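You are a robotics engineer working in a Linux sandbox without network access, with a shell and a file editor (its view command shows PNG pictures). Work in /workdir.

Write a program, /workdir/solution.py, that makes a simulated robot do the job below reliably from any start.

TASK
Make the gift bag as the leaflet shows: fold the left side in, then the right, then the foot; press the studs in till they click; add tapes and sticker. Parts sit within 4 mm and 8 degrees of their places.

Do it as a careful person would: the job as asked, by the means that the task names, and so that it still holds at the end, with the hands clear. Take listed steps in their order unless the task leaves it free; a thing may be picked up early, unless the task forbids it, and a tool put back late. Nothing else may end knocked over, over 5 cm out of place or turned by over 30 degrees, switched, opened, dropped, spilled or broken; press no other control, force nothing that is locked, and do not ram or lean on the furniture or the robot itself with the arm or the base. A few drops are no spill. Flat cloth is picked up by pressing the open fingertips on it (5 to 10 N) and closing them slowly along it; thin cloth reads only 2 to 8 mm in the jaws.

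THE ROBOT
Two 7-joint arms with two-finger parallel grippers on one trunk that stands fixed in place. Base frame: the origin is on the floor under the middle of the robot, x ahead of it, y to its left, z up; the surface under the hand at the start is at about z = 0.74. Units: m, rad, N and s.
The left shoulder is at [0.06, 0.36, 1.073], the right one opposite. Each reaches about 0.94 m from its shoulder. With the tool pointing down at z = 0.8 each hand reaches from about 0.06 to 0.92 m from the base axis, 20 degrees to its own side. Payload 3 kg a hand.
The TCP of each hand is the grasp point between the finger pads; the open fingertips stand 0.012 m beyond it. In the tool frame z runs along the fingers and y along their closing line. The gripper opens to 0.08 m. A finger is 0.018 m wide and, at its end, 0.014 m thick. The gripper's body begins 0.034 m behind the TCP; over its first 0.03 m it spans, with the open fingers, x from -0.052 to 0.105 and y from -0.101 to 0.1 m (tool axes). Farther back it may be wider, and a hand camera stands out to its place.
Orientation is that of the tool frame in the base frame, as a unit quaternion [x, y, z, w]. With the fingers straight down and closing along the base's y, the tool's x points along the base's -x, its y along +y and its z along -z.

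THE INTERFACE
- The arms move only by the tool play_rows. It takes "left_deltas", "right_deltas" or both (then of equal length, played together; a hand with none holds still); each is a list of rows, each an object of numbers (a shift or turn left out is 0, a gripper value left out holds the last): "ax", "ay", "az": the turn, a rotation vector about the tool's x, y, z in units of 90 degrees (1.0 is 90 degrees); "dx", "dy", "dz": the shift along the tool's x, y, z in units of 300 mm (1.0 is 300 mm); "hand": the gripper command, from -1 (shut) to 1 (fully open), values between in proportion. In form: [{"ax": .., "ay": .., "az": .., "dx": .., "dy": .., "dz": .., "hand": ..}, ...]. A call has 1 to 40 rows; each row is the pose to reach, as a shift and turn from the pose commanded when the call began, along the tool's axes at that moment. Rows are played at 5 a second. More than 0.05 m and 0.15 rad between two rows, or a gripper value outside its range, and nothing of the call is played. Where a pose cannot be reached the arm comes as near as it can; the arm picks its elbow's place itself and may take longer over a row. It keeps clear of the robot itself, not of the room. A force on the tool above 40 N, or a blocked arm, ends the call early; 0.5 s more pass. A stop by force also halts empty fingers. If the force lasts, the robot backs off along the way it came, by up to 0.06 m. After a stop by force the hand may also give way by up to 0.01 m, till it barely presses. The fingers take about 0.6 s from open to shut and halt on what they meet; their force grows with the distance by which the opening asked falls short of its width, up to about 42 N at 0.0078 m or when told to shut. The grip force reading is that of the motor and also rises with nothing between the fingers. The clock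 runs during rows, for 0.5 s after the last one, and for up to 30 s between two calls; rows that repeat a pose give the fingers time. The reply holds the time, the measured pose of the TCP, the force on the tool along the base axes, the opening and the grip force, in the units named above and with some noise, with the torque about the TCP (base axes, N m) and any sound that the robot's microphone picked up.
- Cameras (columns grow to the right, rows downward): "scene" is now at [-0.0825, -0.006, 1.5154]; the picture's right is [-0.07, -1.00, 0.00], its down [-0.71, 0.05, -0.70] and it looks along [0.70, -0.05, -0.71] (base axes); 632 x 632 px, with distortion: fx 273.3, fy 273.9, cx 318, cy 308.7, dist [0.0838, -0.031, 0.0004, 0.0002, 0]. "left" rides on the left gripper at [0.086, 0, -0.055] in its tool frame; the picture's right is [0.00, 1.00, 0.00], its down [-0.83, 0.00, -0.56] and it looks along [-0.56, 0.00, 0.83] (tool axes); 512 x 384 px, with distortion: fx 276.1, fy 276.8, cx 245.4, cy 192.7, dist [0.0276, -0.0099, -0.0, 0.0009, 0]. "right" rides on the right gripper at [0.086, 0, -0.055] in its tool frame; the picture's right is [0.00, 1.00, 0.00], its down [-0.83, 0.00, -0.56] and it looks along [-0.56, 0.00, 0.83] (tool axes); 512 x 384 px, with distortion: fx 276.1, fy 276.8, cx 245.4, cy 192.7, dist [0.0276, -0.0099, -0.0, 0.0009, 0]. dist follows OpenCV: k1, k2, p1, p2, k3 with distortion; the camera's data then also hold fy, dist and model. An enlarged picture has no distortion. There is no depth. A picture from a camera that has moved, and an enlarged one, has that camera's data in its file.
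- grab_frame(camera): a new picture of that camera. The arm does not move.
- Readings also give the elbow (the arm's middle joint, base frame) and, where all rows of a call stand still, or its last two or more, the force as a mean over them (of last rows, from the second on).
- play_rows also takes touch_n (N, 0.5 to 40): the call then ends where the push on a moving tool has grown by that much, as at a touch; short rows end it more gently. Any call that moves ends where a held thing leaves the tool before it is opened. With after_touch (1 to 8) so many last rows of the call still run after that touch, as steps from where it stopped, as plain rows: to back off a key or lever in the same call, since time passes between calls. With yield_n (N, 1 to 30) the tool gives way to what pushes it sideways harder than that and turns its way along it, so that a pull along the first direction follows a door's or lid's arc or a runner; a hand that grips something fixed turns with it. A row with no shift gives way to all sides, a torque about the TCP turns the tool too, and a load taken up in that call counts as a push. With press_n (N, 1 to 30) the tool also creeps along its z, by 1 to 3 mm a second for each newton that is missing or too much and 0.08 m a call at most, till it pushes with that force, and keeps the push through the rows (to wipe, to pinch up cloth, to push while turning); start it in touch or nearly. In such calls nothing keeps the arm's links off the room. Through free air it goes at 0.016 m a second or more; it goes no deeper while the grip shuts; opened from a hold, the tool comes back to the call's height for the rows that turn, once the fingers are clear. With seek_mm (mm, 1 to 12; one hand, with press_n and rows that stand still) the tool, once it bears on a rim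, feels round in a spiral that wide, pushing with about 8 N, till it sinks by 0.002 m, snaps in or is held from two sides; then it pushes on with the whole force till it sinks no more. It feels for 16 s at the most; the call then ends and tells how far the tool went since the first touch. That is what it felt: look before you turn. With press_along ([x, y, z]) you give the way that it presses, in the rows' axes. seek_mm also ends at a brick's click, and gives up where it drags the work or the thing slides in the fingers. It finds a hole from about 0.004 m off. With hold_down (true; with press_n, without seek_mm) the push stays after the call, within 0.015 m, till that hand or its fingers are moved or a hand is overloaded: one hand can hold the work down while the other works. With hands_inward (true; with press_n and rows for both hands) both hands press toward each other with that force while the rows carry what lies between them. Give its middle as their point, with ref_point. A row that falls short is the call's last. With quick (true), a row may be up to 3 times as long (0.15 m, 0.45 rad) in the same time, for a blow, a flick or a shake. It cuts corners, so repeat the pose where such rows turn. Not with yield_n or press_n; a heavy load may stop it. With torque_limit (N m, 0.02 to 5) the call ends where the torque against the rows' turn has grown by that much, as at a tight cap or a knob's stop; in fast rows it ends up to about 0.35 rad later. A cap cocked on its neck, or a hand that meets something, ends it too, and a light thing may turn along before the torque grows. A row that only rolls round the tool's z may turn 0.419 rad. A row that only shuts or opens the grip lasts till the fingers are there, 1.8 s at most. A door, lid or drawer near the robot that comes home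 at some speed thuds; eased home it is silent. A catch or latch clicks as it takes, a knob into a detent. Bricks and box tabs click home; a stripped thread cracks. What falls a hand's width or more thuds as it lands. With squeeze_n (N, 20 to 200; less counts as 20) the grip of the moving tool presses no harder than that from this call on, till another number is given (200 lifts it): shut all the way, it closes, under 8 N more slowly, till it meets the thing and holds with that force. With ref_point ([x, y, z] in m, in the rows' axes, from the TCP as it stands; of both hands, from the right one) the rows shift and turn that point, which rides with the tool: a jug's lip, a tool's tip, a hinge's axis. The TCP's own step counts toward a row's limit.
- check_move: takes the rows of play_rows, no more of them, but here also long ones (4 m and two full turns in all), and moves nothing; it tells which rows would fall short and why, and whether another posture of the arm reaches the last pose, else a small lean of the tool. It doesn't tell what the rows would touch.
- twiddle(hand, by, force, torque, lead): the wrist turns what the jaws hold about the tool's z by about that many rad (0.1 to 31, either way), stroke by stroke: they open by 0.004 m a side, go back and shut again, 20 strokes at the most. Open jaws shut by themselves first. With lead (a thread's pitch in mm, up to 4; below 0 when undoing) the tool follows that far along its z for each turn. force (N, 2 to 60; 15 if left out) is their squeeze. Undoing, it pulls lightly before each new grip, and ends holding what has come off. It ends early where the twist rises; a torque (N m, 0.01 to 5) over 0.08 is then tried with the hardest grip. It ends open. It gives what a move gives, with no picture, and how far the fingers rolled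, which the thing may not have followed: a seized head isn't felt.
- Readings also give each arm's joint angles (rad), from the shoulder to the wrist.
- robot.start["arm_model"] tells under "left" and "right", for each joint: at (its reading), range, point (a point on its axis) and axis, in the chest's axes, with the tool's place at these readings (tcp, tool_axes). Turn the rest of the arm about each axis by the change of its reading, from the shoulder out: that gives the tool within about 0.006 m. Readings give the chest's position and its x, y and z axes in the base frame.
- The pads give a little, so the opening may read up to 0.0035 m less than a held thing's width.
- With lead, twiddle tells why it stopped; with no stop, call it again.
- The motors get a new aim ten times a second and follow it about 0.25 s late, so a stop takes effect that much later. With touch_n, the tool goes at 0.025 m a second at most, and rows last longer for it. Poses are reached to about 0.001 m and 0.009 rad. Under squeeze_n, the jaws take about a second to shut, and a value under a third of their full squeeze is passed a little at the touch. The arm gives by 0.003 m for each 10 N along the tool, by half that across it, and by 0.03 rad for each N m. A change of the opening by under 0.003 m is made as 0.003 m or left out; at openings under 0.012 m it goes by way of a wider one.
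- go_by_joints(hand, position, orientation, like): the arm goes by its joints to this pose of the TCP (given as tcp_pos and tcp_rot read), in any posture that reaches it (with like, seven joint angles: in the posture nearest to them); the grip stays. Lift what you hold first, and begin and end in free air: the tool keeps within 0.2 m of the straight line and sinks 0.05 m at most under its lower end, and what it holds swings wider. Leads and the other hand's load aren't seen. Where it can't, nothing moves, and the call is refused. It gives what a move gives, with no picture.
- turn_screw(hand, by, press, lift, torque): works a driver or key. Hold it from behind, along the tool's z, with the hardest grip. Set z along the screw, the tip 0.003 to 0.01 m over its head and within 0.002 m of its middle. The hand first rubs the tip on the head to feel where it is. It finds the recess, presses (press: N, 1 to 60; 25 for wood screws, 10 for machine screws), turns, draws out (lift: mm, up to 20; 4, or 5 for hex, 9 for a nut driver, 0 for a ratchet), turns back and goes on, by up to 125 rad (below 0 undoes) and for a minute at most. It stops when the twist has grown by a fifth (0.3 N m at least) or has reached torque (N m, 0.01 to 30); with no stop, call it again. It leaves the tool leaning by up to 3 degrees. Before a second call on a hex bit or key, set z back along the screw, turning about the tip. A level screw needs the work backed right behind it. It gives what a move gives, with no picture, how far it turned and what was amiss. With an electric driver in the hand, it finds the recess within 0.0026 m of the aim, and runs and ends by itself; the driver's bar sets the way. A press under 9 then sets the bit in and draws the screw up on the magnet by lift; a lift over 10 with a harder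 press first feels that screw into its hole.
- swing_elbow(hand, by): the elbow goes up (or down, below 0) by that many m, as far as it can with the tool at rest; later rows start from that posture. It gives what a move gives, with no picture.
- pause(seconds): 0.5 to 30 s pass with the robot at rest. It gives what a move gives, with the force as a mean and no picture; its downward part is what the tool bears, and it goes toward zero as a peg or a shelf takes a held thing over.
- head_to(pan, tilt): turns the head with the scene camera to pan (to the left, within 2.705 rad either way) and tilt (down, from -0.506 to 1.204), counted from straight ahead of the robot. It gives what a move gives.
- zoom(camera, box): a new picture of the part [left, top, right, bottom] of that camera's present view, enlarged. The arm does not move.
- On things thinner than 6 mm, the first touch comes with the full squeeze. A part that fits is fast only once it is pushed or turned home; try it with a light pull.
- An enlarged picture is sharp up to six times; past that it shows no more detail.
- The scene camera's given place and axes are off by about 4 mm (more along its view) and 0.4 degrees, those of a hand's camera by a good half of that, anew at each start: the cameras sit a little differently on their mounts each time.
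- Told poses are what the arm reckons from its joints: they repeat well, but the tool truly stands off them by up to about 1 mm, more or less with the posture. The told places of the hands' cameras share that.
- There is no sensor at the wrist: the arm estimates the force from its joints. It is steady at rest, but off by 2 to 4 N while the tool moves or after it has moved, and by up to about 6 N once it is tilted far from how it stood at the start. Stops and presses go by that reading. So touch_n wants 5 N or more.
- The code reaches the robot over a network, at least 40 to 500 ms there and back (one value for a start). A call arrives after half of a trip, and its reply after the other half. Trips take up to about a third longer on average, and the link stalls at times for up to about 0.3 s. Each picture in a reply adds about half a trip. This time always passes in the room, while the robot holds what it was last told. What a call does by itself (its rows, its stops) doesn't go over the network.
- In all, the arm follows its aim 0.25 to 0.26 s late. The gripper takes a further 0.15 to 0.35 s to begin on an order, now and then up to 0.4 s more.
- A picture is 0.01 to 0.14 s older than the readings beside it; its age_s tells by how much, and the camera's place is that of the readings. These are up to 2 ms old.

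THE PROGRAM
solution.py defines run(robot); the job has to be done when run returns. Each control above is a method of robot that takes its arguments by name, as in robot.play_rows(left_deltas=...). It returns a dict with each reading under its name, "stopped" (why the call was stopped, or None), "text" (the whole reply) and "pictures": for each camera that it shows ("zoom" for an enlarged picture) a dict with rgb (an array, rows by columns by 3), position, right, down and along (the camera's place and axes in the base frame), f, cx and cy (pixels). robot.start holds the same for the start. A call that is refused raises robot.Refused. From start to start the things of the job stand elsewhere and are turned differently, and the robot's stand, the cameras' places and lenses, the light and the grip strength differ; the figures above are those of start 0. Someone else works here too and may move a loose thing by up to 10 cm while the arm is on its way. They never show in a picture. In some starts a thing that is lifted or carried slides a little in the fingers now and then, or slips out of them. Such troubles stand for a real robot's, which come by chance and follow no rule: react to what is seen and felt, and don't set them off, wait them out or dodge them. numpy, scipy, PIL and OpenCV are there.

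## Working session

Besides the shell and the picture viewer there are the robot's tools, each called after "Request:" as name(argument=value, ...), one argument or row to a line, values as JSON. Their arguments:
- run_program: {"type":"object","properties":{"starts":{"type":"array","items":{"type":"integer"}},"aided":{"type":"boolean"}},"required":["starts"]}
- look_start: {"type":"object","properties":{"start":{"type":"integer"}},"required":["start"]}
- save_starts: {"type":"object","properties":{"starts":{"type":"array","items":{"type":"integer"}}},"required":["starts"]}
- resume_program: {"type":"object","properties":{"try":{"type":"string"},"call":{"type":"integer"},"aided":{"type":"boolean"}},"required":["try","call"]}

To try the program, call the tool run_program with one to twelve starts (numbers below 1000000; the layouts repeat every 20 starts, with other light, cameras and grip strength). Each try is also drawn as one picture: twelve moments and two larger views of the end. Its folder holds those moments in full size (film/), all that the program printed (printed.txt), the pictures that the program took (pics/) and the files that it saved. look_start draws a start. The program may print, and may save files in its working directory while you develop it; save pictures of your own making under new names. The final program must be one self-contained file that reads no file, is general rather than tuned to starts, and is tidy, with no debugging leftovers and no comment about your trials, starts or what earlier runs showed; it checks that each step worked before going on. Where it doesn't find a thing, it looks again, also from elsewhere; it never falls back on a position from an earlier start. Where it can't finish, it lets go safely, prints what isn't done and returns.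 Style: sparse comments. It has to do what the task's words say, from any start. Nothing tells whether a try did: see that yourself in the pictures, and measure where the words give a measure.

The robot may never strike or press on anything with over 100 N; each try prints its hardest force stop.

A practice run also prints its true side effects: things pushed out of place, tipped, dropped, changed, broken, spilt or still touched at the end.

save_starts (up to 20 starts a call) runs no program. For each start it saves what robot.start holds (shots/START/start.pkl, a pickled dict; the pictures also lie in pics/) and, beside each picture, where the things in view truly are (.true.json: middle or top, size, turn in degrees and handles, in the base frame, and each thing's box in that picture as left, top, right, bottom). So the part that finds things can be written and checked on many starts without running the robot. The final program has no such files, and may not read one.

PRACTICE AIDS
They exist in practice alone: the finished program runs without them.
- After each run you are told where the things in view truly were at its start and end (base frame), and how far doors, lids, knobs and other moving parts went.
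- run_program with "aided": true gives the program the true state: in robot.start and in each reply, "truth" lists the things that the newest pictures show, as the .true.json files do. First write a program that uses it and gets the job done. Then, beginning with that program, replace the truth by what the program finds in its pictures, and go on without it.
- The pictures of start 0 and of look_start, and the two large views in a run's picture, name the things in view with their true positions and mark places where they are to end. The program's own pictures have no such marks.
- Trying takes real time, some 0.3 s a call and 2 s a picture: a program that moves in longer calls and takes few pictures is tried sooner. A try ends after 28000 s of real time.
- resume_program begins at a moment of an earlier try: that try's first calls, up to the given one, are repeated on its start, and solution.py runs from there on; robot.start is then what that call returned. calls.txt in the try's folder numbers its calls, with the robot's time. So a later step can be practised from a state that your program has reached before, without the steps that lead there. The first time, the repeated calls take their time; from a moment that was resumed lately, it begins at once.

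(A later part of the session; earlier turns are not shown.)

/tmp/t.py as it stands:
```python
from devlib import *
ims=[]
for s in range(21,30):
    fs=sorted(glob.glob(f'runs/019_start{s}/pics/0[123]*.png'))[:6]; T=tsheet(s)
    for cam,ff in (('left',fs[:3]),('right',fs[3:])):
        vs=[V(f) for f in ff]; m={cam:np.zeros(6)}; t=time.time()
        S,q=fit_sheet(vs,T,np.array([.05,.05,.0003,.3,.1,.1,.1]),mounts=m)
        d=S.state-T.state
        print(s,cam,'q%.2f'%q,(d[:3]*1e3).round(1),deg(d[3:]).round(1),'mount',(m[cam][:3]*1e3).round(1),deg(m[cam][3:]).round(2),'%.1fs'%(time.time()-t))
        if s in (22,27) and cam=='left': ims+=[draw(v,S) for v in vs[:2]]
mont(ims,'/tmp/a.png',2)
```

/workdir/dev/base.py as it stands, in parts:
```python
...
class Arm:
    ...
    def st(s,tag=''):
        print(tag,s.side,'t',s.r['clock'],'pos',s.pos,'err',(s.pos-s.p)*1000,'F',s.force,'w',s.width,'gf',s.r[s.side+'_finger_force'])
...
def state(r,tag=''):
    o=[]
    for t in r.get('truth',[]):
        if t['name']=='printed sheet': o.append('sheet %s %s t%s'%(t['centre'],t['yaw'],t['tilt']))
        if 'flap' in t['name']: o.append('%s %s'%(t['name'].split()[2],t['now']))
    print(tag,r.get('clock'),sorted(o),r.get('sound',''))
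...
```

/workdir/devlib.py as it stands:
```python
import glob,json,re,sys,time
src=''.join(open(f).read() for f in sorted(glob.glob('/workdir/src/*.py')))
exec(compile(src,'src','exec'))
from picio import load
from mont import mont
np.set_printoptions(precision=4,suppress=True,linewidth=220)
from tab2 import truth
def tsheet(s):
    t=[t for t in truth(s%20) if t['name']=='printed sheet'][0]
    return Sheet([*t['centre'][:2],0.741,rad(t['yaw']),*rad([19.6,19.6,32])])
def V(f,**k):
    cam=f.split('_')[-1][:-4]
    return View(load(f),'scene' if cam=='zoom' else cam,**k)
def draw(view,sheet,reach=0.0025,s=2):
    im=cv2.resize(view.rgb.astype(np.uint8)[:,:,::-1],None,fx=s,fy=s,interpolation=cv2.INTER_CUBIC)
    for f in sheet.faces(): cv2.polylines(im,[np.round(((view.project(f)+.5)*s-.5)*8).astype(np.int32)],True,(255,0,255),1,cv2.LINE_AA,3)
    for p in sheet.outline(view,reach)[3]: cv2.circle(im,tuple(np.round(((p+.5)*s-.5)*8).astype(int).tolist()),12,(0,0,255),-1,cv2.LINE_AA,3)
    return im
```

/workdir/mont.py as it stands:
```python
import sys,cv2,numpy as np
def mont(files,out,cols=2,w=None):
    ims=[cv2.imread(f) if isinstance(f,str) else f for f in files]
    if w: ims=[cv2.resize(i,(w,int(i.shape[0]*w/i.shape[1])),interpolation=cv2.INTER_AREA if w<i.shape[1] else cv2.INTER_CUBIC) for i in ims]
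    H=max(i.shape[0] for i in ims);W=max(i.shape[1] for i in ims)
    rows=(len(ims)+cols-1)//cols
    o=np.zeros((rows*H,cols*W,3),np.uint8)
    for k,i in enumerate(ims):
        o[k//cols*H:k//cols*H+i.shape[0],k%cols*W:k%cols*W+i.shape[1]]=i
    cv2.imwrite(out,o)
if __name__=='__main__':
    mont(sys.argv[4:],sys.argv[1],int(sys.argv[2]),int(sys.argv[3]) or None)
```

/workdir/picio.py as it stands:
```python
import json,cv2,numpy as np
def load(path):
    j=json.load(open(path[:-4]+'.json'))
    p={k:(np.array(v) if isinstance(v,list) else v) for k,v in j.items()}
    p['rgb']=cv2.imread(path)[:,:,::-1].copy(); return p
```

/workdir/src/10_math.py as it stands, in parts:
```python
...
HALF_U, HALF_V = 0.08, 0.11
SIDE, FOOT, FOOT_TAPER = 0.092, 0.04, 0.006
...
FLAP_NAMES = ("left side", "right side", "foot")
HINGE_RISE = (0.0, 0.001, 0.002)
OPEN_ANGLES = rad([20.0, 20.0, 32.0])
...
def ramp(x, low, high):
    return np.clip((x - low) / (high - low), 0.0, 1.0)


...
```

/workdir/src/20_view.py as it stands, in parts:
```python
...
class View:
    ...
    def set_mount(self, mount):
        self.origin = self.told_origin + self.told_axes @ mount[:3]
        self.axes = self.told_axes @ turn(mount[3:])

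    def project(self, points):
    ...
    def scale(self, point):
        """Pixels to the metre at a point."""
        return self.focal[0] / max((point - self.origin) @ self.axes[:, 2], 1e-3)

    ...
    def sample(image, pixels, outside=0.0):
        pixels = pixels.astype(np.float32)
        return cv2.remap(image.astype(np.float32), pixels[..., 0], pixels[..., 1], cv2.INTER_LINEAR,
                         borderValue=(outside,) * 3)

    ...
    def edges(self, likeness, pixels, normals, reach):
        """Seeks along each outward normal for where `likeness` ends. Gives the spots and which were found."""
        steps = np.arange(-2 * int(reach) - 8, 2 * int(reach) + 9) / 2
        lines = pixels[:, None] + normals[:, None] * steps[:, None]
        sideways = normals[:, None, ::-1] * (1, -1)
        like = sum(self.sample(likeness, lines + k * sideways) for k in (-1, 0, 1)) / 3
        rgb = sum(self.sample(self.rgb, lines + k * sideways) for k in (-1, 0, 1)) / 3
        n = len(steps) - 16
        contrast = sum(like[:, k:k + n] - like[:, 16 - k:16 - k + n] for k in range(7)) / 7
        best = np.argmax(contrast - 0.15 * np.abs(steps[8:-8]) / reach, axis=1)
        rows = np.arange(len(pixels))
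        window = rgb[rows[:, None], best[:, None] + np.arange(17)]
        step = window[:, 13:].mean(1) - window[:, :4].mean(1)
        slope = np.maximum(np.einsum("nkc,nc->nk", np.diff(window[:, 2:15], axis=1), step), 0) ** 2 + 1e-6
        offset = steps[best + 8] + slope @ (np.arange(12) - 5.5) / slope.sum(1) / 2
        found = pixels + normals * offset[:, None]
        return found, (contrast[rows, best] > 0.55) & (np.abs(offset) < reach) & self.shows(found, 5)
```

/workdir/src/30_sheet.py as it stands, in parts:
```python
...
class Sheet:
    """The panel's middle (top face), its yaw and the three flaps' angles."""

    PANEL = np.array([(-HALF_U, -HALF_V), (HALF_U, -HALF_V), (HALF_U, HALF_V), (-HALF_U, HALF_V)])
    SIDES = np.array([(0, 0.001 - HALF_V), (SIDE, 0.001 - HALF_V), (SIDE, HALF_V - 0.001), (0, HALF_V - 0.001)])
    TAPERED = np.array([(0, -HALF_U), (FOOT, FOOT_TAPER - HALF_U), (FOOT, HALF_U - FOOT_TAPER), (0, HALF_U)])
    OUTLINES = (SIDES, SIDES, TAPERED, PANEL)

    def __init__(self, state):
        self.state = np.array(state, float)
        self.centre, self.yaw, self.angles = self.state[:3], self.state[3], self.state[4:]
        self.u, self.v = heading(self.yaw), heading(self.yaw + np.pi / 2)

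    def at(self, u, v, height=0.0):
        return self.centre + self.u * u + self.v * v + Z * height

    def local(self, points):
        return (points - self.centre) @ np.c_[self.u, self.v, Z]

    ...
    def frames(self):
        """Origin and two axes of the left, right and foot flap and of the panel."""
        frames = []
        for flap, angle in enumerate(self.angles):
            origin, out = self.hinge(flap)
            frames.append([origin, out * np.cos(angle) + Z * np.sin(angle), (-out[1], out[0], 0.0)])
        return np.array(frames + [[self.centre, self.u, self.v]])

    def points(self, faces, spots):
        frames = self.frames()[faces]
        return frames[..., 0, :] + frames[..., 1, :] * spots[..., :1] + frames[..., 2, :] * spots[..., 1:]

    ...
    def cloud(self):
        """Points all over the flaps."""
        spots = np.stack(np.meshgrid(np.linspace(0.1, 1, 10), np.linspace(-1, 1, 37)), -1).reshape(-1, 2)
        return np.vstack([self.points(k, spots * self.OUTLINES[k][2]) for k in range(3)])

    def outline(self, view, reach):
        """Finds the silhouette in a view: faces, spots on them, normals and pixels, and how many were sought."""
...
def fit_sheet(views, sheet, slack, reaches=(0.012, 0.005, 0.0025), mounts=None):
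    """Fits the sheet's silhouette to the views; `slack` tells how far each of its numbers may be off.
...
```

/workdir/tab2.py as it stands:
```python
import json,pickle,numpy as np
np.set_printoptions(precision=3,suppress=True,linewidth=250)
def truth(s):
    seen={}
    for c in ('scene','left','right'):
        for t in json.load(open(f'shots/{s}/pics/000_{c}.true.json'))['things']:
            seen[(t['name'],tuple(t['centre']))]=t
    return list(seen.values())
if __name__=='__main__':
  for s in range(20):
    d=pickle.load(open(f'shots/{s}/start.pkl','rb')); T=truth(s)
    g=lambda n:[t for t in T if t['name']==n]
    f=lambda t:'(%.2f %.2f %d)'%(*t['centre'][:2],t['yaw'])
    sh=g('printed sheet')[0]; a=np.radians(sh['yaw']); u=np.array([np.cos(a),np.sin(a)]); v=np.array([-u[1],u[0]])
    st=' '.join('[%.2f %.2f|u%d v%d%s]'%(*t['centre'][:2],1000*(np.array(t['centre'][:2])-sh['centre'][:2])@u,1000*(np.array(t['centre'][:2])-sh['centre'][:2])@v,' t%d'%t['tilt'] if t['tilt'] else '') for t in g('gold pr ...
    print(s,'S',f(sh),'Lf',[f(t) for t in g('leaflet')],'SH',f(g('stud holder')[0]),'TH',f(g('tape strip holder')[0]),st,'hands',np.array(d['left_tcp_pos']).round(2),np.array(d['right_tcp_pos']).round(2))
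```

```bash
cd /workdir; echo $PYTHONPATH; mkdir -p t; mv /tmp/t.py t/t1.py; cat > py.sh <<'E'
#!/bin/bash
cd /workdir; PYTHONPATH=$PYTHONPATH:/workdir python3 "$@"
E
chmod +x py.sh; ./py.sh t/t1.py
```

```text
21 left q0.89 [ 0.7 -0.5  0. ] [-0.1  1.1  0.1 -5.7] mount [-0.8  0.1  0.3] [-0.19 -0.11 -0.04] 0.3s
21 right q0.91 [ 0.7  1.7 -0. ] [-0.1  0.5 -0.5 -5.7] mount [ 0.1  1.3 -1.9] [-0.13 -0.07 -0.05] 0.3s
22 left q0.85 [ 1.  -0.5 -0. ] [-0.1  0.7 -0.6 -6.2] mount [ 0.3  0.3 -1.1] [-0.11 -0.12 -0.1 ] 0.3s
22 right q0.86 [ 0.9  1.4 -0. ] [ 0.2  0.  -0.5 -6.1] mount [ 0.3  0.5 -0.4] [-0.24 -0.08 -0.07] 0.3s
23 left q0.82 [-0.2  0.2 -0. ] [-0.6  1.   0.4 -6.2] mount [-0.1  0.6 -1. ] [-0.09 -0.11 -0.07] 0.4s
23 right q0.81 [ 1.   2.4 -0. ] [-0.7  1.2 -0.  -6.4] mount [1.2 0.7 0.5] [0.05 0.09 0.01] 0.2s
24 left q0.87 [ 0.1 -0.7  0. ] [ 0.3  0.5  0.1 -5.9] mount [1.  0.8 1.3] [-0.03  0.24  0.12] 0.2s
24 right q0.86 [ 1.4 -1.2 -0. ] [ 0.3  0.9  0.3 -5.5] mount [-1.1  0.7 -0.4] [-0.17 -0.1  -0.02] 0.2s
25 left q0.85 [ 0.2 -1.3  0. ] [-0.   1.2  0.6 -6.2] mount [ 1.2 -1.5  1.3] [0.01 0.16 0.05] 0.3s
25 right q0.85 [ 0.6 -0.8 -0. ] [ 0.   1.1  0.5 -6.3] mount [0.6 1.2 0.1] [0.01 0.08 0.02] 0.2s
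26 left q0.86 [ 0.7 -1.1 -0. ] [-0.5  1.1 -0.4 -5.7] mount [ 2.8 -0.1 -1.4] [ 0.03  0.13 -0.04] 0.2s
26 right q0.83 [ 0.2 -0.   0. ] [-0.4  0.8  0.6 -6.1] mount [-0.5  0.8  4.7] [ 0.01 -0.18 -0.1 ] 0.2s
27 left q0.89 [1.8 0.  0. ] [-0.2  0.6  0.5 -6. ] mount [3.1 1.4 1.9] [-0.08  0.25  0.03] 0.2s
27 right q0.88 [1.1 0.7 0. ] [-0.2  0.6  0.4 -5.7] mount [ 0.2 -1.5  0.2] [-0.15 -0.02 -0.03] 0.2s
28 left q0.64 [ 0.3  0.7 -0.1] [ 0.2  0.6 -0.2 -0.8] mount [ 1.6  2.7 -2.4] [0.04 0.21 0.07] 0.3s
28 right q0.68 [ 0.1 -0.1 -0. ] [ 0.2  0.4 -0.4 -2.4] mount [-1.   2.4 -0.1] [0.01 0.16 0.15] 0.3s
29 left q0.86 [ 0.4 -0.3 -0.1] [-0.2  0.4 -0.2 -5.6] mount [ 0.4  1.8 -3.7] [-0.14 -0.02 -0.04] 0.2s
29 right q0.93 [0.6 0.8 0.1] [-0.1  0.5  0.  -5.5] mount [0.7 0.1 6. ] [ 0.11  0.01 -0.03] 0.2s
```

```bash
cd /workdir; cat > t/t2.py <<'E'
from devlib import *
import devlib
sets=[]
for s in range(21,30):
    fs=sorted(glob.glob(f'runs/019_start{s}/pics/0[123]*.png'))[:6]; T=tsheet(s)
    for cam,ff in (('left',fs[:3]),('right',fs[3:])):
        vs=[V(f) for f in ff]; m={cam:np.zeros(6)}
        S,q=fit_sheet(vs,T,np.array([.05,.05,.0003,.3,.1,.1,.1]),mounts=m)
        sets.append((vs,S,m[cam],[S.outline(v,0.004) for v in vs],T))
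names='side_l side_r side_v side_v_out foot foot_hw foot_hw_out top riseL riseR riseF bias'.split()
def res(x,parts=False):
    g=x[:12]*1e-3; out=[]
    for k,(vs,S,m,marks,T) in enumerate(sets):
        y=x[12+9*k:21+9*k]; st=S.state.copy(); st[[0,1]]+=y[:2]*1e-3; st[3]+=y[2]*1e-2; st[2]=0.741; st[4:]=T.angles
        mm=m+np.r_[y[3:6]*1e-3,y[6:9]*1e-3]
        for v,(f,sp,n,found,_) in zip(vs,marks):
            v.set_mount(mm); sp=sp.copy()
            for j in (0,1):
                i=f==j; r=sp[i,0]/SIDE; sp[i,0]+=g[j]*r; sp[i,1]+=sp[i,1]/0.109*(g[2]*(1-r)+g[3]*r)
            i=f==2; r=sp[i,0]/FOOT; sp[i,0]+=g[4]*r; sp[i,1]+=sp[i,1]/0.077*(g[5]*(1-r)+g[6]*r)
            i=f==3; sp[i,1]+=g[7]*sp[i,1]/0.11
            P=Sheet(st).points(f,sp); P[:,2]+=np.r_[g[8:11],0][f]
            e=(np.sum((v.project(P)-found)*n,1)+g[11]*1e3)/v.scale(S.centre)*1e3
            out.append(e/np.sqrt(1+(e/0.7)**2))
        if not parts: out.append(mm/MOUNT_SLACK)
    return np.concatenate(out)
x=np.zeros(12+9*len(sets)); print(res(x,True).std())
r=least_squares(res,x,max_nfev=8); print(res(r.x,True).std()); print(dict(zip(names,r.x[:12].round(2).tolist())))
for k,(vs,S,m,marks,T) in enumerate(sets):
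    y=r.x[12+9*k:21+9*k]; print((S.centre-T.centre)[:2]*1e3+y[:2],(m*1e3+y[3:]).round(1))
E
./py.sh t/t2.py
```

```text
0.394842343103861
0.18262528725672134
{'side_l': 0.08, 'side_r': 0.12, 'side_v': -0.2, 'side_v_out': -0.13, 'foot': 2.34, 'foot_hw': 0.19, 'foot_hw_out': -0.05, 'top': -1.36, 'riseL': -0.07, 'riseR': -0.95, 'riseF': -3.23, 'bias': 0.3}
[ 1.291 -0.674] [-1.3  0.3  1.1 -2.9 -1.6 -0. ]
[0.918 1.556] [-0.1  1.3 -2.  -2.  -1.  -0.4]
[ 1.176 -0.54 ] [ 0.4  0.3 -1.  -1.7 -2.7 -2.5]
[1.629 1.09 ] [ 0.1  1.7 -0.3 -2.3 -0.7 -0.7]
[0.267 0.172] [-0.5  0.5 -0.4 -1.2 -0.8  0.1]
[1.36  2.456] [1.  0.4 1.2 0.7 1.8 0.6]
[ 1.035 -0.719] [0.4 1.9 1.7 1.9 5.9 3.6]
[ 1.492 -1.221] [-1.4  0.2  0.  -3.4 -0.7  0.7]
[ 0.233 -0.996] [ 0.8 -2.5  2.  -1.1  4.5  2.4]
[ 0.736 -0.541] [ 0.2  0.5  0.9 -0.7  2.8  1.6]
[ 1.471 -1.025] [ 3.5  0.5 -1.   1.4 -0.1 -2.7]
[ 0.423 -0.235] [-0.6  0.5  5.2  0.8 -2.6 -1.6]
[ 2.128 -0.067] [ 3.1  1.3  2.4 -0.9  4.9  1. ]
[1.215 0.602] [ 0.2 -2.2  0.5 -3.2 -0.1 -0.3]
[-0.457  0.511] [ 1.1  1.5 -2.9 -0.7  4.   1.7]
[-0.076  0.025] [-1.   2.  -0.3 -0.2  3.   3. ]
[ 1.253 -0.399] [ 0.4  3.  -3.4 -0.2 -0.4 -0.6]
[1.063 0.823] [ 1.1  0.4  6.3  3.1 -0.2 -1.2]
```

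```bash
cd /workdir; python3 - <<'E'
s=open('t/t2.py').read()
s=s.replace("sp[i,1]+=sp[i,1]/0.109*(g[2]*(1-r)+g[3]*r)","w=(sp[i,1]/0.109*(1 if j else -1)+1)/2; sp[i,1]+=(1 if j else -1)*(w*g[2]+(1-w)*(g[3]*(1-r)+g[7]*r))")
s=s.replace("            i=f==3; sp[i,1]+=g[7]*sp[i,1]/0.11\n","")
s=s.replace("side_v side_v_out foot foot_hw foot_hw_out top","side_top side_bot foot foot_hw foot_hw_out side_bot_out")
s=s.replace("for k,(vs,S,m,marks,T) in enumerate(sets):\n    y=r.x[12+9*k:21+9*k]; print((S.centre-T.centre)[:2]*1e3+y[:2],(m*1e3+y[3:]).round(1))","e=np.array([(S.centre-T.centre)[:2]*1e3+r.x[12+9*k:14+9*k] for k,(vs,S,m,marks,T) in enumerate(sets)]); print(e[::2].mean(0),e[1::2].mean(0),e[::2].std(0),e[1::2].std(0))")
open('t/t2.py','w').write(s)
E
./py.sh t/t2.py; ./py.sh -c "
from devlib import *
for s in (4,2,6,8):
  T=tsheet(s)
  print(s,[(t['name'].split()[2],(T.local(np.array(t['centre']))*1e3).round(1).tolist(),(T.local(np.array(t['pivot']))*1e3).round(1).tolist()) for t in truth(s) if 'flap' in t['name']])"
```

```text
0.394842343103861
0.18146592575642223
{'side_l': -0.01, 'side_r': 0.02, 'side_top': 1.2, 'side_bot': 1.64, 'foot': 0.6, 'foot_hw': -0.11, 'foot_hw_out': -0.08, 'side_bot_out': 1.62, 'riseL': -0.05, 'riseR': -0.93, 'riseF': -2.37, 'bias': 0.29}
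[-0.114 -0.386] [-0.075  0.532] [0.663 0.626] [0.604 1.246]
4 [('right', [124.2, 2.7, 15.0], [80.1, 1.2, 1.0]), ('left', [-123.0, 1.3, 15.0], [-80.0, 0.8, 0.0]), ('foot', [1.6, -127.1, 10.0], [1.2, -110.1, 2.0])]
2 [('left', [-124.0, 0.7, 15.0], [-80.6, 0.8, 0.0]), ('foot', [-0.3, -128.1, 10.0], [-0.2, -110.1, 2.0]), ('right', [123.3, 1.2, 15.0], [80.0, 1.1, 1.0])]
6 [('right', [123.9, 0.8, 15.0], [80.1, -0.1, 1.0]), ('foot', [-0.1, -127.9, 10.0], [-0.3, -110.0, 2.0]), ('left', [-123.9, 1.5, 15.0], [-79.6, 1.0, 0.0])]
8 [('left', [-123.6, 1.2, 15.0], [-80.4, 1.0, 0.0]), ('right', [123.4, 0.8, 15.0], [80.2, 1.0, 1.0]), ('foot', [0.2, -128.5, 10.0], [-0.4, -110.5, 2.0])]
```

```bash
cd /workdir; python3 - <<'E'
s=open('src/30_sheet.py').read()
s=s.replace('''    SIDES = np.array([(0, 0.001 - HALF_V), (SIDE, 0.001 - HALF_V), (SIDE, HALF_V - 0.001), (0, HALF_V - 0.001)])
    TAPERED = np.array([(0, -HALF_U), (FOOT, FOOT_TAPER - HALF_U), (FOOT, HALF_U - FOOT_TAPER), (0, HALF_U)])
    OUTLINES = (SIDES, SIDES, TAPERED, PANEL)
''','''    WING = np.array([(0, 0.0023 - HALF_V), (SIDE, 0.0023 - HALF_V), (SIDE, HALF_V), (0, HALF_V)])
    TAPERED = np.array([(0, -HALF_U), (FOOT, FOOT_TAPER - HALF_U), (FOOT, HALF_U - FOOT_TAPER), (0, HALF_U)])
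    OUTLINES = (WING * (1, -1), WING, TAPERED, PANEL)
''')
s=s.replace('''            frames.append([origin, out * np.cos(angle) + Z * np.sin(angle), (-out[1], out[0], 0.0)])''','''            origin = origin + HINGE_RISE[flap] * (out * np.sin(angle) - Z * np.cos(angle))
            frames.append([origin, out * np.cos(angle) + Z * np.sin(angle), (-out[1], out[0], 0.0)])''')
s=s.replace("spots * self.OUTLINES[k][2])","spots * self.OUTLINES[k].max(0))")
open('src/30_sheet.py','w').write(s)
s=open('src/10_math.py').read()
s=s.replace("HINGE_RISE = (0.0, 0.001, 0.002)","HINGE_RISE = (0.0003, 0.001, 0.002)")
open('src/10_math.py','w').write(s)
E
./py.sh t/t2.py; sed -i 's/rgb = sum(self.sample(self.rgb, lines + k \* sideways) for k in (-1, 0, 1)) \/ 3/rgb = sum(self.sample(self.rgb, lines + k * sideways) ** 2.2 for k in (-1, 0, 1)) \/ 3e3/' src/20_view.py;  ./py.sh t/t2.py; ./py.sh t/t1.py
```

```text
0.24067387602207702
0.1823121722145388
{'side_l': 0.18, 'side_r': -0.04, 'side_top': 0.2, 'side_bot': -0.02, 'foot': -0.16, 'foot_hw': -0.06, 'foot_hw_out': 0.04, 'side_bot_out': -0.03, 'riseL': -0.09, 'riseR': 0.08, 'riseF': -0.23, 'bias': 0.29}
[ 0.023 -0.396] [0.062 0.531] [0.611 0.609] [0.518 1.225]
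0.22907362899078695
0.18303786948949408
{'side_l': 0.11, 'side_r': -0.04, 'side_top': 0.15, 'side_bot': 0.01, 'foot': -0.19, 'foot_hw': -0.09, 'foot_hw_out': 0.01, 'side_bot_out': -0.03, 'riseL': -0.02, 'riseR': 0.04, 'riseF': -0.19, 'bias': 0.11}
[ 0.021 -0.361] [0.07  0.569] [0.597 0.606] [0.507 1.241]
21 left q0.92 [ 0.3 -0.6 -0. ] [-0.1  0.7  0.2  0.4] mount [-1.3  0.7  0.8] [-0.12 -0.09 -0.  ] 0.3s
21 right q0.92 [-0.2  1.7 -0. ] [-0.1  0.3 -0.2  0. ] mount [-0.2  1.4 -2. ] [-0.1  -0.02 -0.  ] 0.2s
22 left q0.91 [ 0.1 -0.1 -0. ] [-0.1  0.2 -0.1 -0.1] mount [ 0.1  0.2 -1.2] [-0.12 -0.1  -0.08] 0.2s
22 right q0.91 [ 0.6  1.5 -0. ] [ 0.1  0.1 -0.1 -0.1] mount [-0.2  1.6 -0.2] [-0.13  0.01  0.01] 0.2s
23 left q0.88 [-0.6  0.7 -0. ] [-0.6  0.2  0.3  0.3] mount [-0.7  0.8 -0.4] [-0.05 -0.03  0.02] 0.2s
23 right q0.88 [0.4 2.9 0. ] [-0.7  0.5 -0.1  0.2] mount [0.6 0.3 1.1] [-0.    0.17  0.08] 0.2s
24 left q0.92 [-0.  -0.6 -0. ] [0.3 0.2 0.5 0.2] mount [0.8 2.1 1.6] [0.11 0.26 0.14] 0.2s
24 right q0.93 [ 0.4 -1.2 -0. ] [0.3 0.1 0.3 0.2] mount [-1.4  0.4 -0.1] [-0.16 -0.05  0.03] 0.2s
25 left q0.93 [-0.7 -0.5  0. ] [-0.1 -0.   0.6 -0.1] mount [ 1.1 -2.   1.9] [-0.    0.19  0.08] 0.2s
25 right q0.92 [-0.3 -0.1 -0. ] [ 0.  -0.1  0.4 -0.1] mount [0.4 0.8 0.8] [0.01 0.11 0.05] 0.1s
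26 left q0.86 [ 0.5 -1.4 -0. ] [-0.4  0.6 -0.1  0.6] mount [ 3.1  0.9 -1. ] [ 0.15  0.07 -0.1 ] 0.3s
26 right q0.88 [-0.6 -0.5  0. ] [-0.3  0.1  0.6  0.6] mount [-0.3  0.7  5. ] [ 0.04 -0.19 -0.12] 0.2s
27 left q0.93 [ 1.1 -0.3  0. ] [-0.2  0.1  0.4  0.6] mount [3.4 1.4 2.3] [-0.06  0.23  0.  ] 0.2s
27 right q0.93 [0.3 0.5 0. ] [-0.1  0.1  0.4  0.6] mount [ 0.4 -1.5  0.4] [-0.11 -0.02 -0.03] 0.2s
28 left q0.77 [ 0.6  0.3 -0.1] [ 0.1 -0.3 -0.2 -1.9] mount [ 1.2  1.4 -2.7] [-0.01  0.21  0.09] 0.2s
28 right q0.78 [ 1.  -0.2 -0. ] [ 0.2 -0.1  0.  -1. ] mount [-0.8  1.9 -0.3] [-0.01  0.14  0.13] 0.2s
29 left q0.91 [ 0.2 -0.3 -0.1] [-0.1  0.2  0.1  0.6] mount [ 0.3  3.1 -3.4] [ 0.01 -0.01 -0.02] 0.2s
29 right q0.97 [0.  0.9 0.1] [-0.   0.3  0.3  0.5] mount [0.9 0.7 6.2] [ 0.2   0.01 -0.04] 0.2s
```

```bash
cd /workdir; cat > t/t3.py <<'E'
from devlib import *
ims=[]
for f in ['runs/019_start22/pics/029_right.png','runs/019_start27/pics/000_left.png']:
    p=load(f); v=V(f); R=np.c_[p['right'],p['down'],p['along']]
    s=5; im=cv2.resize(p['rgb'][250:384,70:420,::-1],None,fx=s,fy=s,interpolation=cv2.INTER_CUBIC); im=(255*(im/255.)**0.6).astype(np.uint8)
    A=np.c_[[0,1,0],[-0.8265,0,-0.5629],[-0.5629,0,0.8265]]
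    v.told_origin=np.array([0.086,0,-0.055]); v.told_axes=A; v.set_mount(np.zeros(6))
    for x in (-.009,.009):
        for y in (.04,.054,-.04,-.054):
            for z in (.012,-0.008):
                q=((v.project(np.array([x,y,z]))-(70,250)+.5)*s).astype(int); cv2.circle(im,tuple(q.tolist()),3,(0,0,255) if x>0 else (255,0,0),-1)
    ims.append(im)
mont(ims,'/tmp/a.png',1)
E
./py.sh t/t3.py
```

```text
Traceback (most recent call last):
  File "/workdir/t/t3.py", line 4, in <module>
    p=load(f); v=V(f); R=np.c_[p['right'],p['down'],p['along']]
  File "/workdir/picio.py", line 3, in load
    j=json.load(open(path[:-4]+'.json'))
                ~~~~^^^^^^^^^^^^^^^^^^^
FileNotFoundError: [Errno 2] No such file or directory: 'runs/019_start22/pics/029_right.json'
```

View /tmp/a.png

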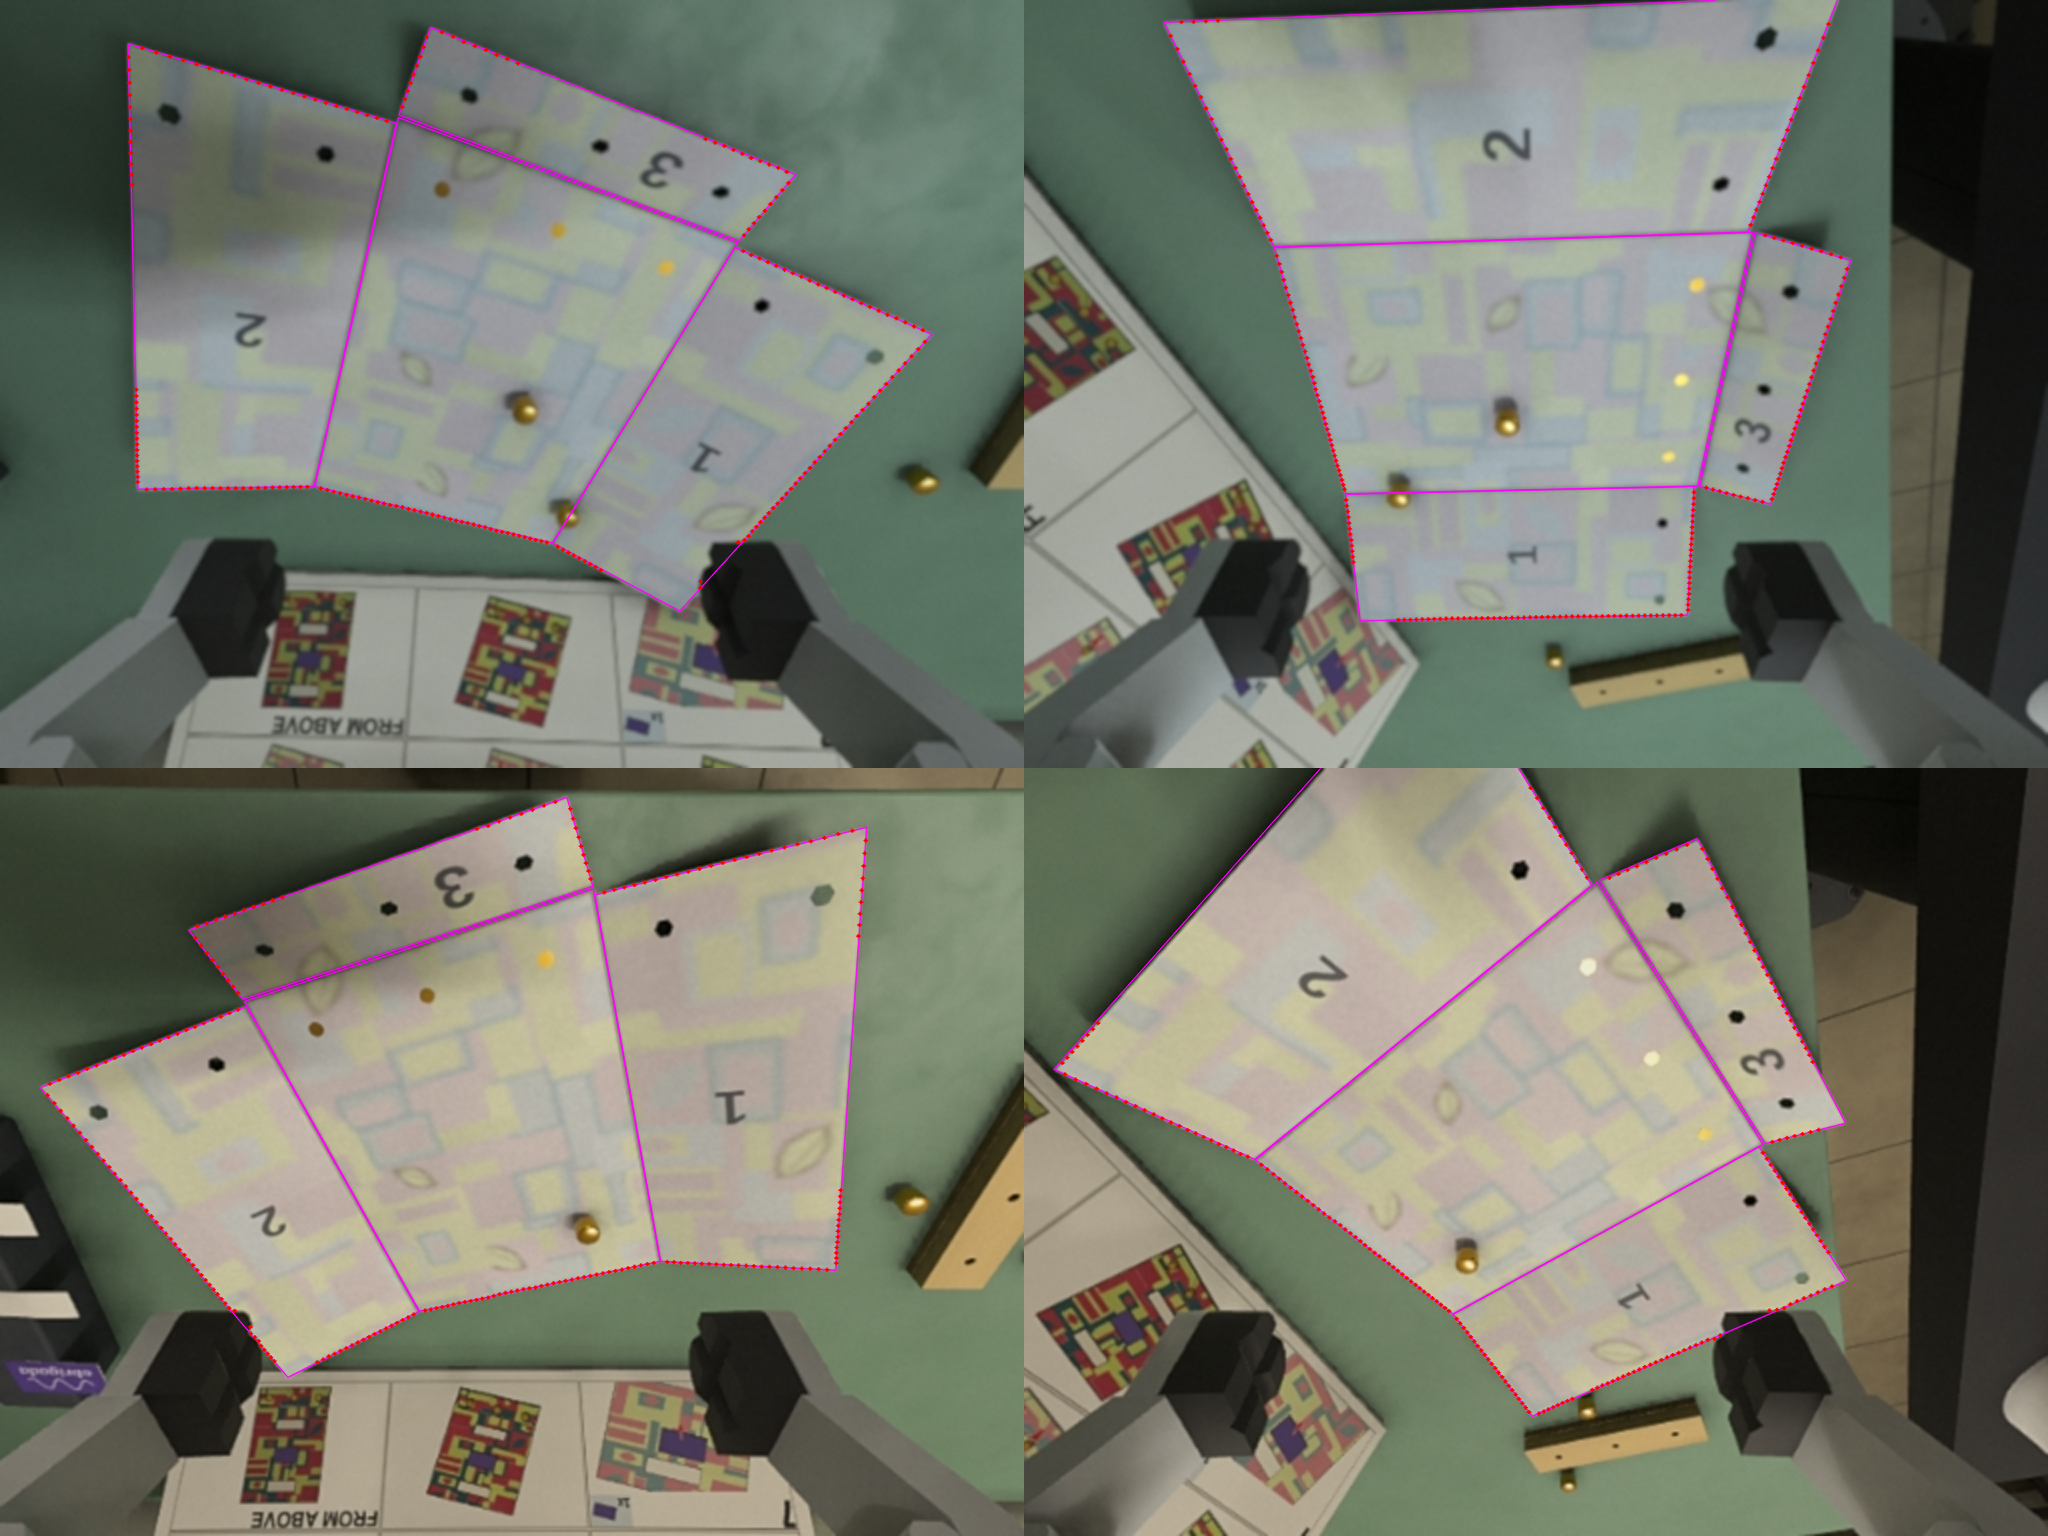

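```bash
cd /workdir; sed -i "s#'runs/019_start22/pics/029_right.png','runs/019_start27/pics/000_left.png'#sorted(glob.glob('runs/019_start27/pics/*right.png'))[-1],'runs/019_start27/pics/000_left.png'#" t/t3.py; ./py.sh t/t3.py
```

```text
(no output)
```

View /tmp/a.png

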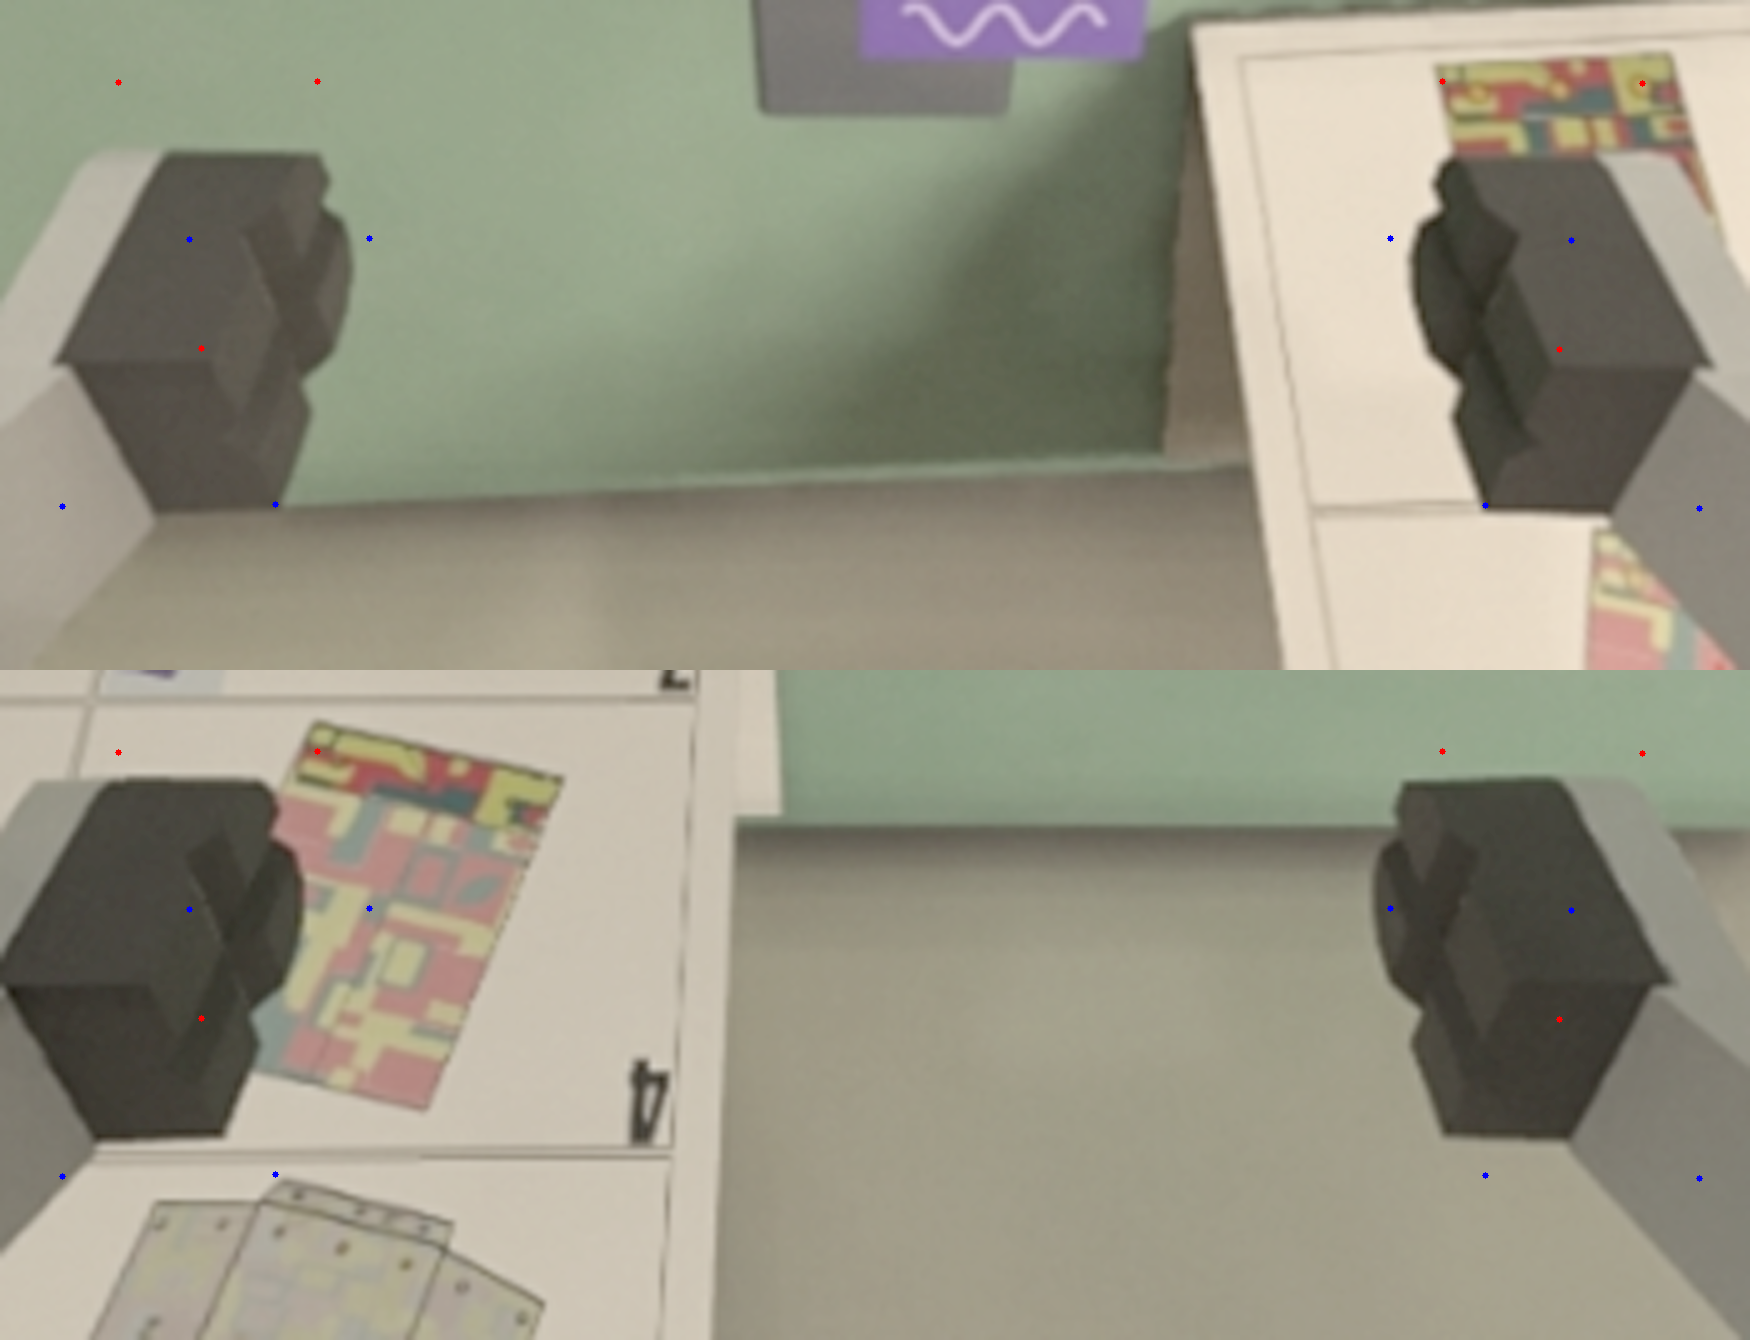

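```bash
cd /workdir; cat > t/t4.py <<'E'
from devlib import *
A=np.c_[[0,1,0],[-0.8265,0,-0.5629],[-0.5629,0,0.8265]]; C=np.array([0.086,0,-0.055])
# pad corners (x, y beyond the inner face, z)
P0=np.array([[8.0,1.5,7.5],[8.0,11,7.5],[8.5,10.5,-8],[8.0,9.5,-8.5],[-9,9,-8.3],[-9,1,-8.3]])*1e-3
E=((0,1),(1,2),(3,4),(4,5))
def pts(P):
    out=[];ah=[]
    for s in (-1,1):
        for a,b in E:
            for t in np.linspace(.22,.78,5):
                out.append((P[a]+(P[b]-P[a])*t+[0,.04,0])*[1,s,1]); ah.append((P[b]-P[a])*[1,s,1]*0.01)
    return np.array(out),np.array(ah)
def world(v,p): return v.told_origin+(p-C)@A@v.told_axes.T
def marks(v,P,reach):
    p,ah=pts(P); px=v.project(world(v,p)); n=(v.project(world(v,p+ah))-px)[:,::-1]*(1,-1); n/=np.linalg.norm(n,axis=1,keepdims=True)
    mid=np.repeat(px.reshape(2,-1,2).mean(1),len(px)//2,0); n*=np.sign(np.sum(n*(px-mid),1))[:,None]
    lev=np.median(v.sample(v.light,(mid+0.3*(px-mid))[None]))
    f,g=v.edges(1-ramp(v.light/lev,1.3,1.7),px,n,reach); return f,n,g
sets=[]
for s in range(21,30):
    fs=sorted(glob.glob(f'runs/019_start{s}/pics/0[123]*.png'))[:6]; T=tsheet(s)
    for cam,ff in (('left',fs[:3]),('right',fs[3:])):
        vs=[V(f) for f in ff]; m={cam:np.zeros(6)}
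        S,q=fit_sheet(vs,T,np.array([.05,.05,.0003,.3,.1,.1,.1]),mounts=m)
        sets.append([vs,S,m[cam],[S.outline(v,0.003) for v in vs],T,None])
P=P0.copy(); x=np.zeros(18+19*len(sets))
def res(x,parts=False):
    P=P0+x[:18].reshape(6,3)*1e-3; p,_=pts(P); out=[x[:18]/1.5]; fe=[]
    for k,(vs,S,m,mk,T,fm) in enumerate(sets):
        y=x[18+19*k:37+19*k]; st=S.state.copy(); st[:3]+=y[:3]*1e-3; st[3]+=y[3]*1e-2; st[4:]=T.angles
        mm=m+y[4:10]*1e-3
        for j,(v,(f,sp,n,found,_),(ff,fn,g)) in enumerate(zip(vs,mk,fm)):
            v.set_mount(mm); Q=Sheet(st).points(f,sp)+y[10+3*j:13+3*j]*1e-3
            e=np.sum((v.project(Q)-found)*n,1)/v.scale(S.centre)*1e3; out.append(e/np.sqrt(1+(e/0.6)**2)/0.8)
            e=np.sum((v.project(world(v,p))-ff)*fn,1)*g; fe.append(e[g]); out.append(e/np.sqrt(1+(e/0.7)**2)/0.7)
        out+=[mm/MOUNT_SLACK,y[10:]/0.5,[(st[2]-0.741)/0.0006],(st[:2]-T.centre[:2])/0.0008]
    return np.concatenate(fe) if parts else np.concatenate(out)
from scipy.sparse import lil_matrix
for reach in (7,3):
    for k,st in enumerate(sets):
        for v in st[0]: v.set_mount(st[2]+x[22+19*k:28+19*k]*1e-3)
        st[5]=[marks(v,P,reach) for v in st[0]]
    r0=res(x); sp=lil_matrix((len(r0),len(x)),dtype=int); sp[:,:18]=1
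    for k in range(len(sets)):
        x2=x.copy(); x2[18+19*k:37+19*k]+=0.01; i=np.nonzero(res(x2)!=r0)[0]; sp[i.min():i.max()+1,18+19*k:37+19*k]=1
    x=least_squares(res,x,jac_sparsity=sp,max_nfev=25).x; P=P0+x[:18].reshape(6,3)*1e-3; e=res(x,True); print(len(e),np.median(abs(e)),e.std())
print((P*1e3).round(2).tolist())
for k,(vs,S,m,mk,T,fm) in enumerate(sets):
    y=x[18+19*k:37+19*k]; print(((S.centre-T.centre)*1e3+y[:3]).round(1),(m*1e3+y[4:10]).round(1),y[10:].round(1))
ims=[]
for k in (2,12):
    v=sets[k][0][0]; s=4; im=cv2.resize(v.rgb.astype(np.uint8)[250:384,70:420,::-1],None,fx=s,fy=s,interpolation=cv2.INTER_CUBIC)
    f,n,g=sets[k][5][0]
    for q in f[g]: cv2.circle(im,tuple(((q-(70,250)+.5)*s).astype(int).tolist()),2,(0,0,255),-1)
    ims.append(im)
mont(ims,'/tmp/a.png',1)
E
time ./py.sh t/t4.py
```

```text
1539 0.10122639657111265 1.085158884389343
1809 0.08346175960785347 0.2869826420673233
[[8.32, 1.53, 9.13], [8.7, 9.73, 8.97], [8.99, 9.63, -7.98], [8.03, 7.64, -7.51], [-8.09, 8.13, -7.05], [-8.33, 1.06, -6.68]]
[-0.1 -0.3  0.3] [-2.  -0.   0.1 -3.   0.4 -1.6] [-0.4 -0.6 -0.1  0.3  0.3  0.1  0.1  0.2  0.2]
[-0.3  1.1 -0.1] [-0.7  1.2 -2.3 -1.4 -0.7 -0.8] [-0.3  0.2  0.2  0.5 -0.   0.2 -0.4  0.3 -0.5]
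[ 0.1 -0.1  0.5] [-0.3  1.  -1.8 -0.6 -0.6 -5.2] [ 0.  -0.   0.4  0.1 -0.1  0.1 -0.   0.1 -0.1]
[ 0.3  1.2 -0.4] [ 0.1  1.4 -0.1 -1.4 -1.   0.2] [-0.1  0.4  0.1  0.2 -0.2 -0.2 -0.   0.3 -0.3]
[-0.6  0.5  0.2] [-1.   1.  -0.5 -0.7  0.8 -2.6] [-0.1  0.2  0.1  0.   0.4  0.1 -0.2 -0.4 -0. ]
[ 0.1  1.9 -0. ] [-0.2  0.4  1.1  1.1  3.  -0.4] [ 0.   0.3  0.   0.7  0.   0.4 -0.7  0.5 -0.4]
[-0.1 -0.6  0.1] [0.2 2.  1.6 2.2 6.4 3.2] [-0.2 -0.   0.   0.   0.1  0.   0.1 -0.3  0. ]
[ 0.2 -1.1  0.3] [-1.5  0.2 -0.6 -3.2 -0.8  2.5] [-0.2 -0.   0.1  0.2 -0.4  0.   0.1 -0.   0.1]
[-0.5 -0.3  0.1] [ 0.4 -2.3  2.1 -1.3  5.8  0.9] [-0.1 -0.1  0.  -0.1  0.4 -0.2 -0.1 -0.4  0.2]
[-0.1  0.1 -0.3] [ 0.4  0.6  1.4 -0.4  2.6  2.3] [ 0.1  0.1 -0.2 -0.2  0.2 -0.2  0.1 -0.3  0.2]
[ 0.1 -1.1 -0.2] [ 2.8  0.5 -1.3  3.1  2.  -4.4] [-0.1 -0.6  0.2 -0.1  0.2 -0.1  0.3  0.  -0.3]
[-0.7 -0.5 -0.5] [-0.5 -0.1  5.4  0.8 -2.4 -2.1] [-0.4 -0.1  0.  -0.1  0.1 -0.4  0.3 -0.2 -0. ]
[ 0.6 -0.2  0.5] [ 2.2  1.3  1.5 -0.5  7.1 -1.9] [-0.2 -0.3  0.2  0.4  0.  -0.2  0.   0.2  0.3]
[ 0.   0.2 -0. ] [-0.2 -2.3  0.4 -3.1  0.8 -1.3] [-0.2 -0.   0.1  0.4  0.1 -0.3 -0.1  0.   0.2]
[0.6 0.2 0.4] [ 1.3  2.1 -3.2  0.5  2.8  2.4] [ 0.2 -0.1  0.2  0.2  0.1  0.2 -0.1  0.1 -0.1]
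[ 0.8 -0.2 -0.1] [-0.8  1.8 -0.5  0.2  1.6  4.7] [-0.  -0.2 -0.   0.3 -0.1  0.1  0.   0.2 -0.1]
[ 0.2 -0.4  0.1] [-0.3  3.2 -3.6  0.6  2.  -4.2] [-0.  -0.1  0.   0.1  0.   0.1 -0.  -0.1 -0. ]
[-0.1  0.6 -0.3] [ 0.4  0.2  6.5  3.8  0.9 -2.2] [-0.2  0.1  0.1  0.4  0.1 -0.2 -0.2  0.  -0.2]
real	0m18.925s
user	0m22.854s
sys	0m0.455s
```

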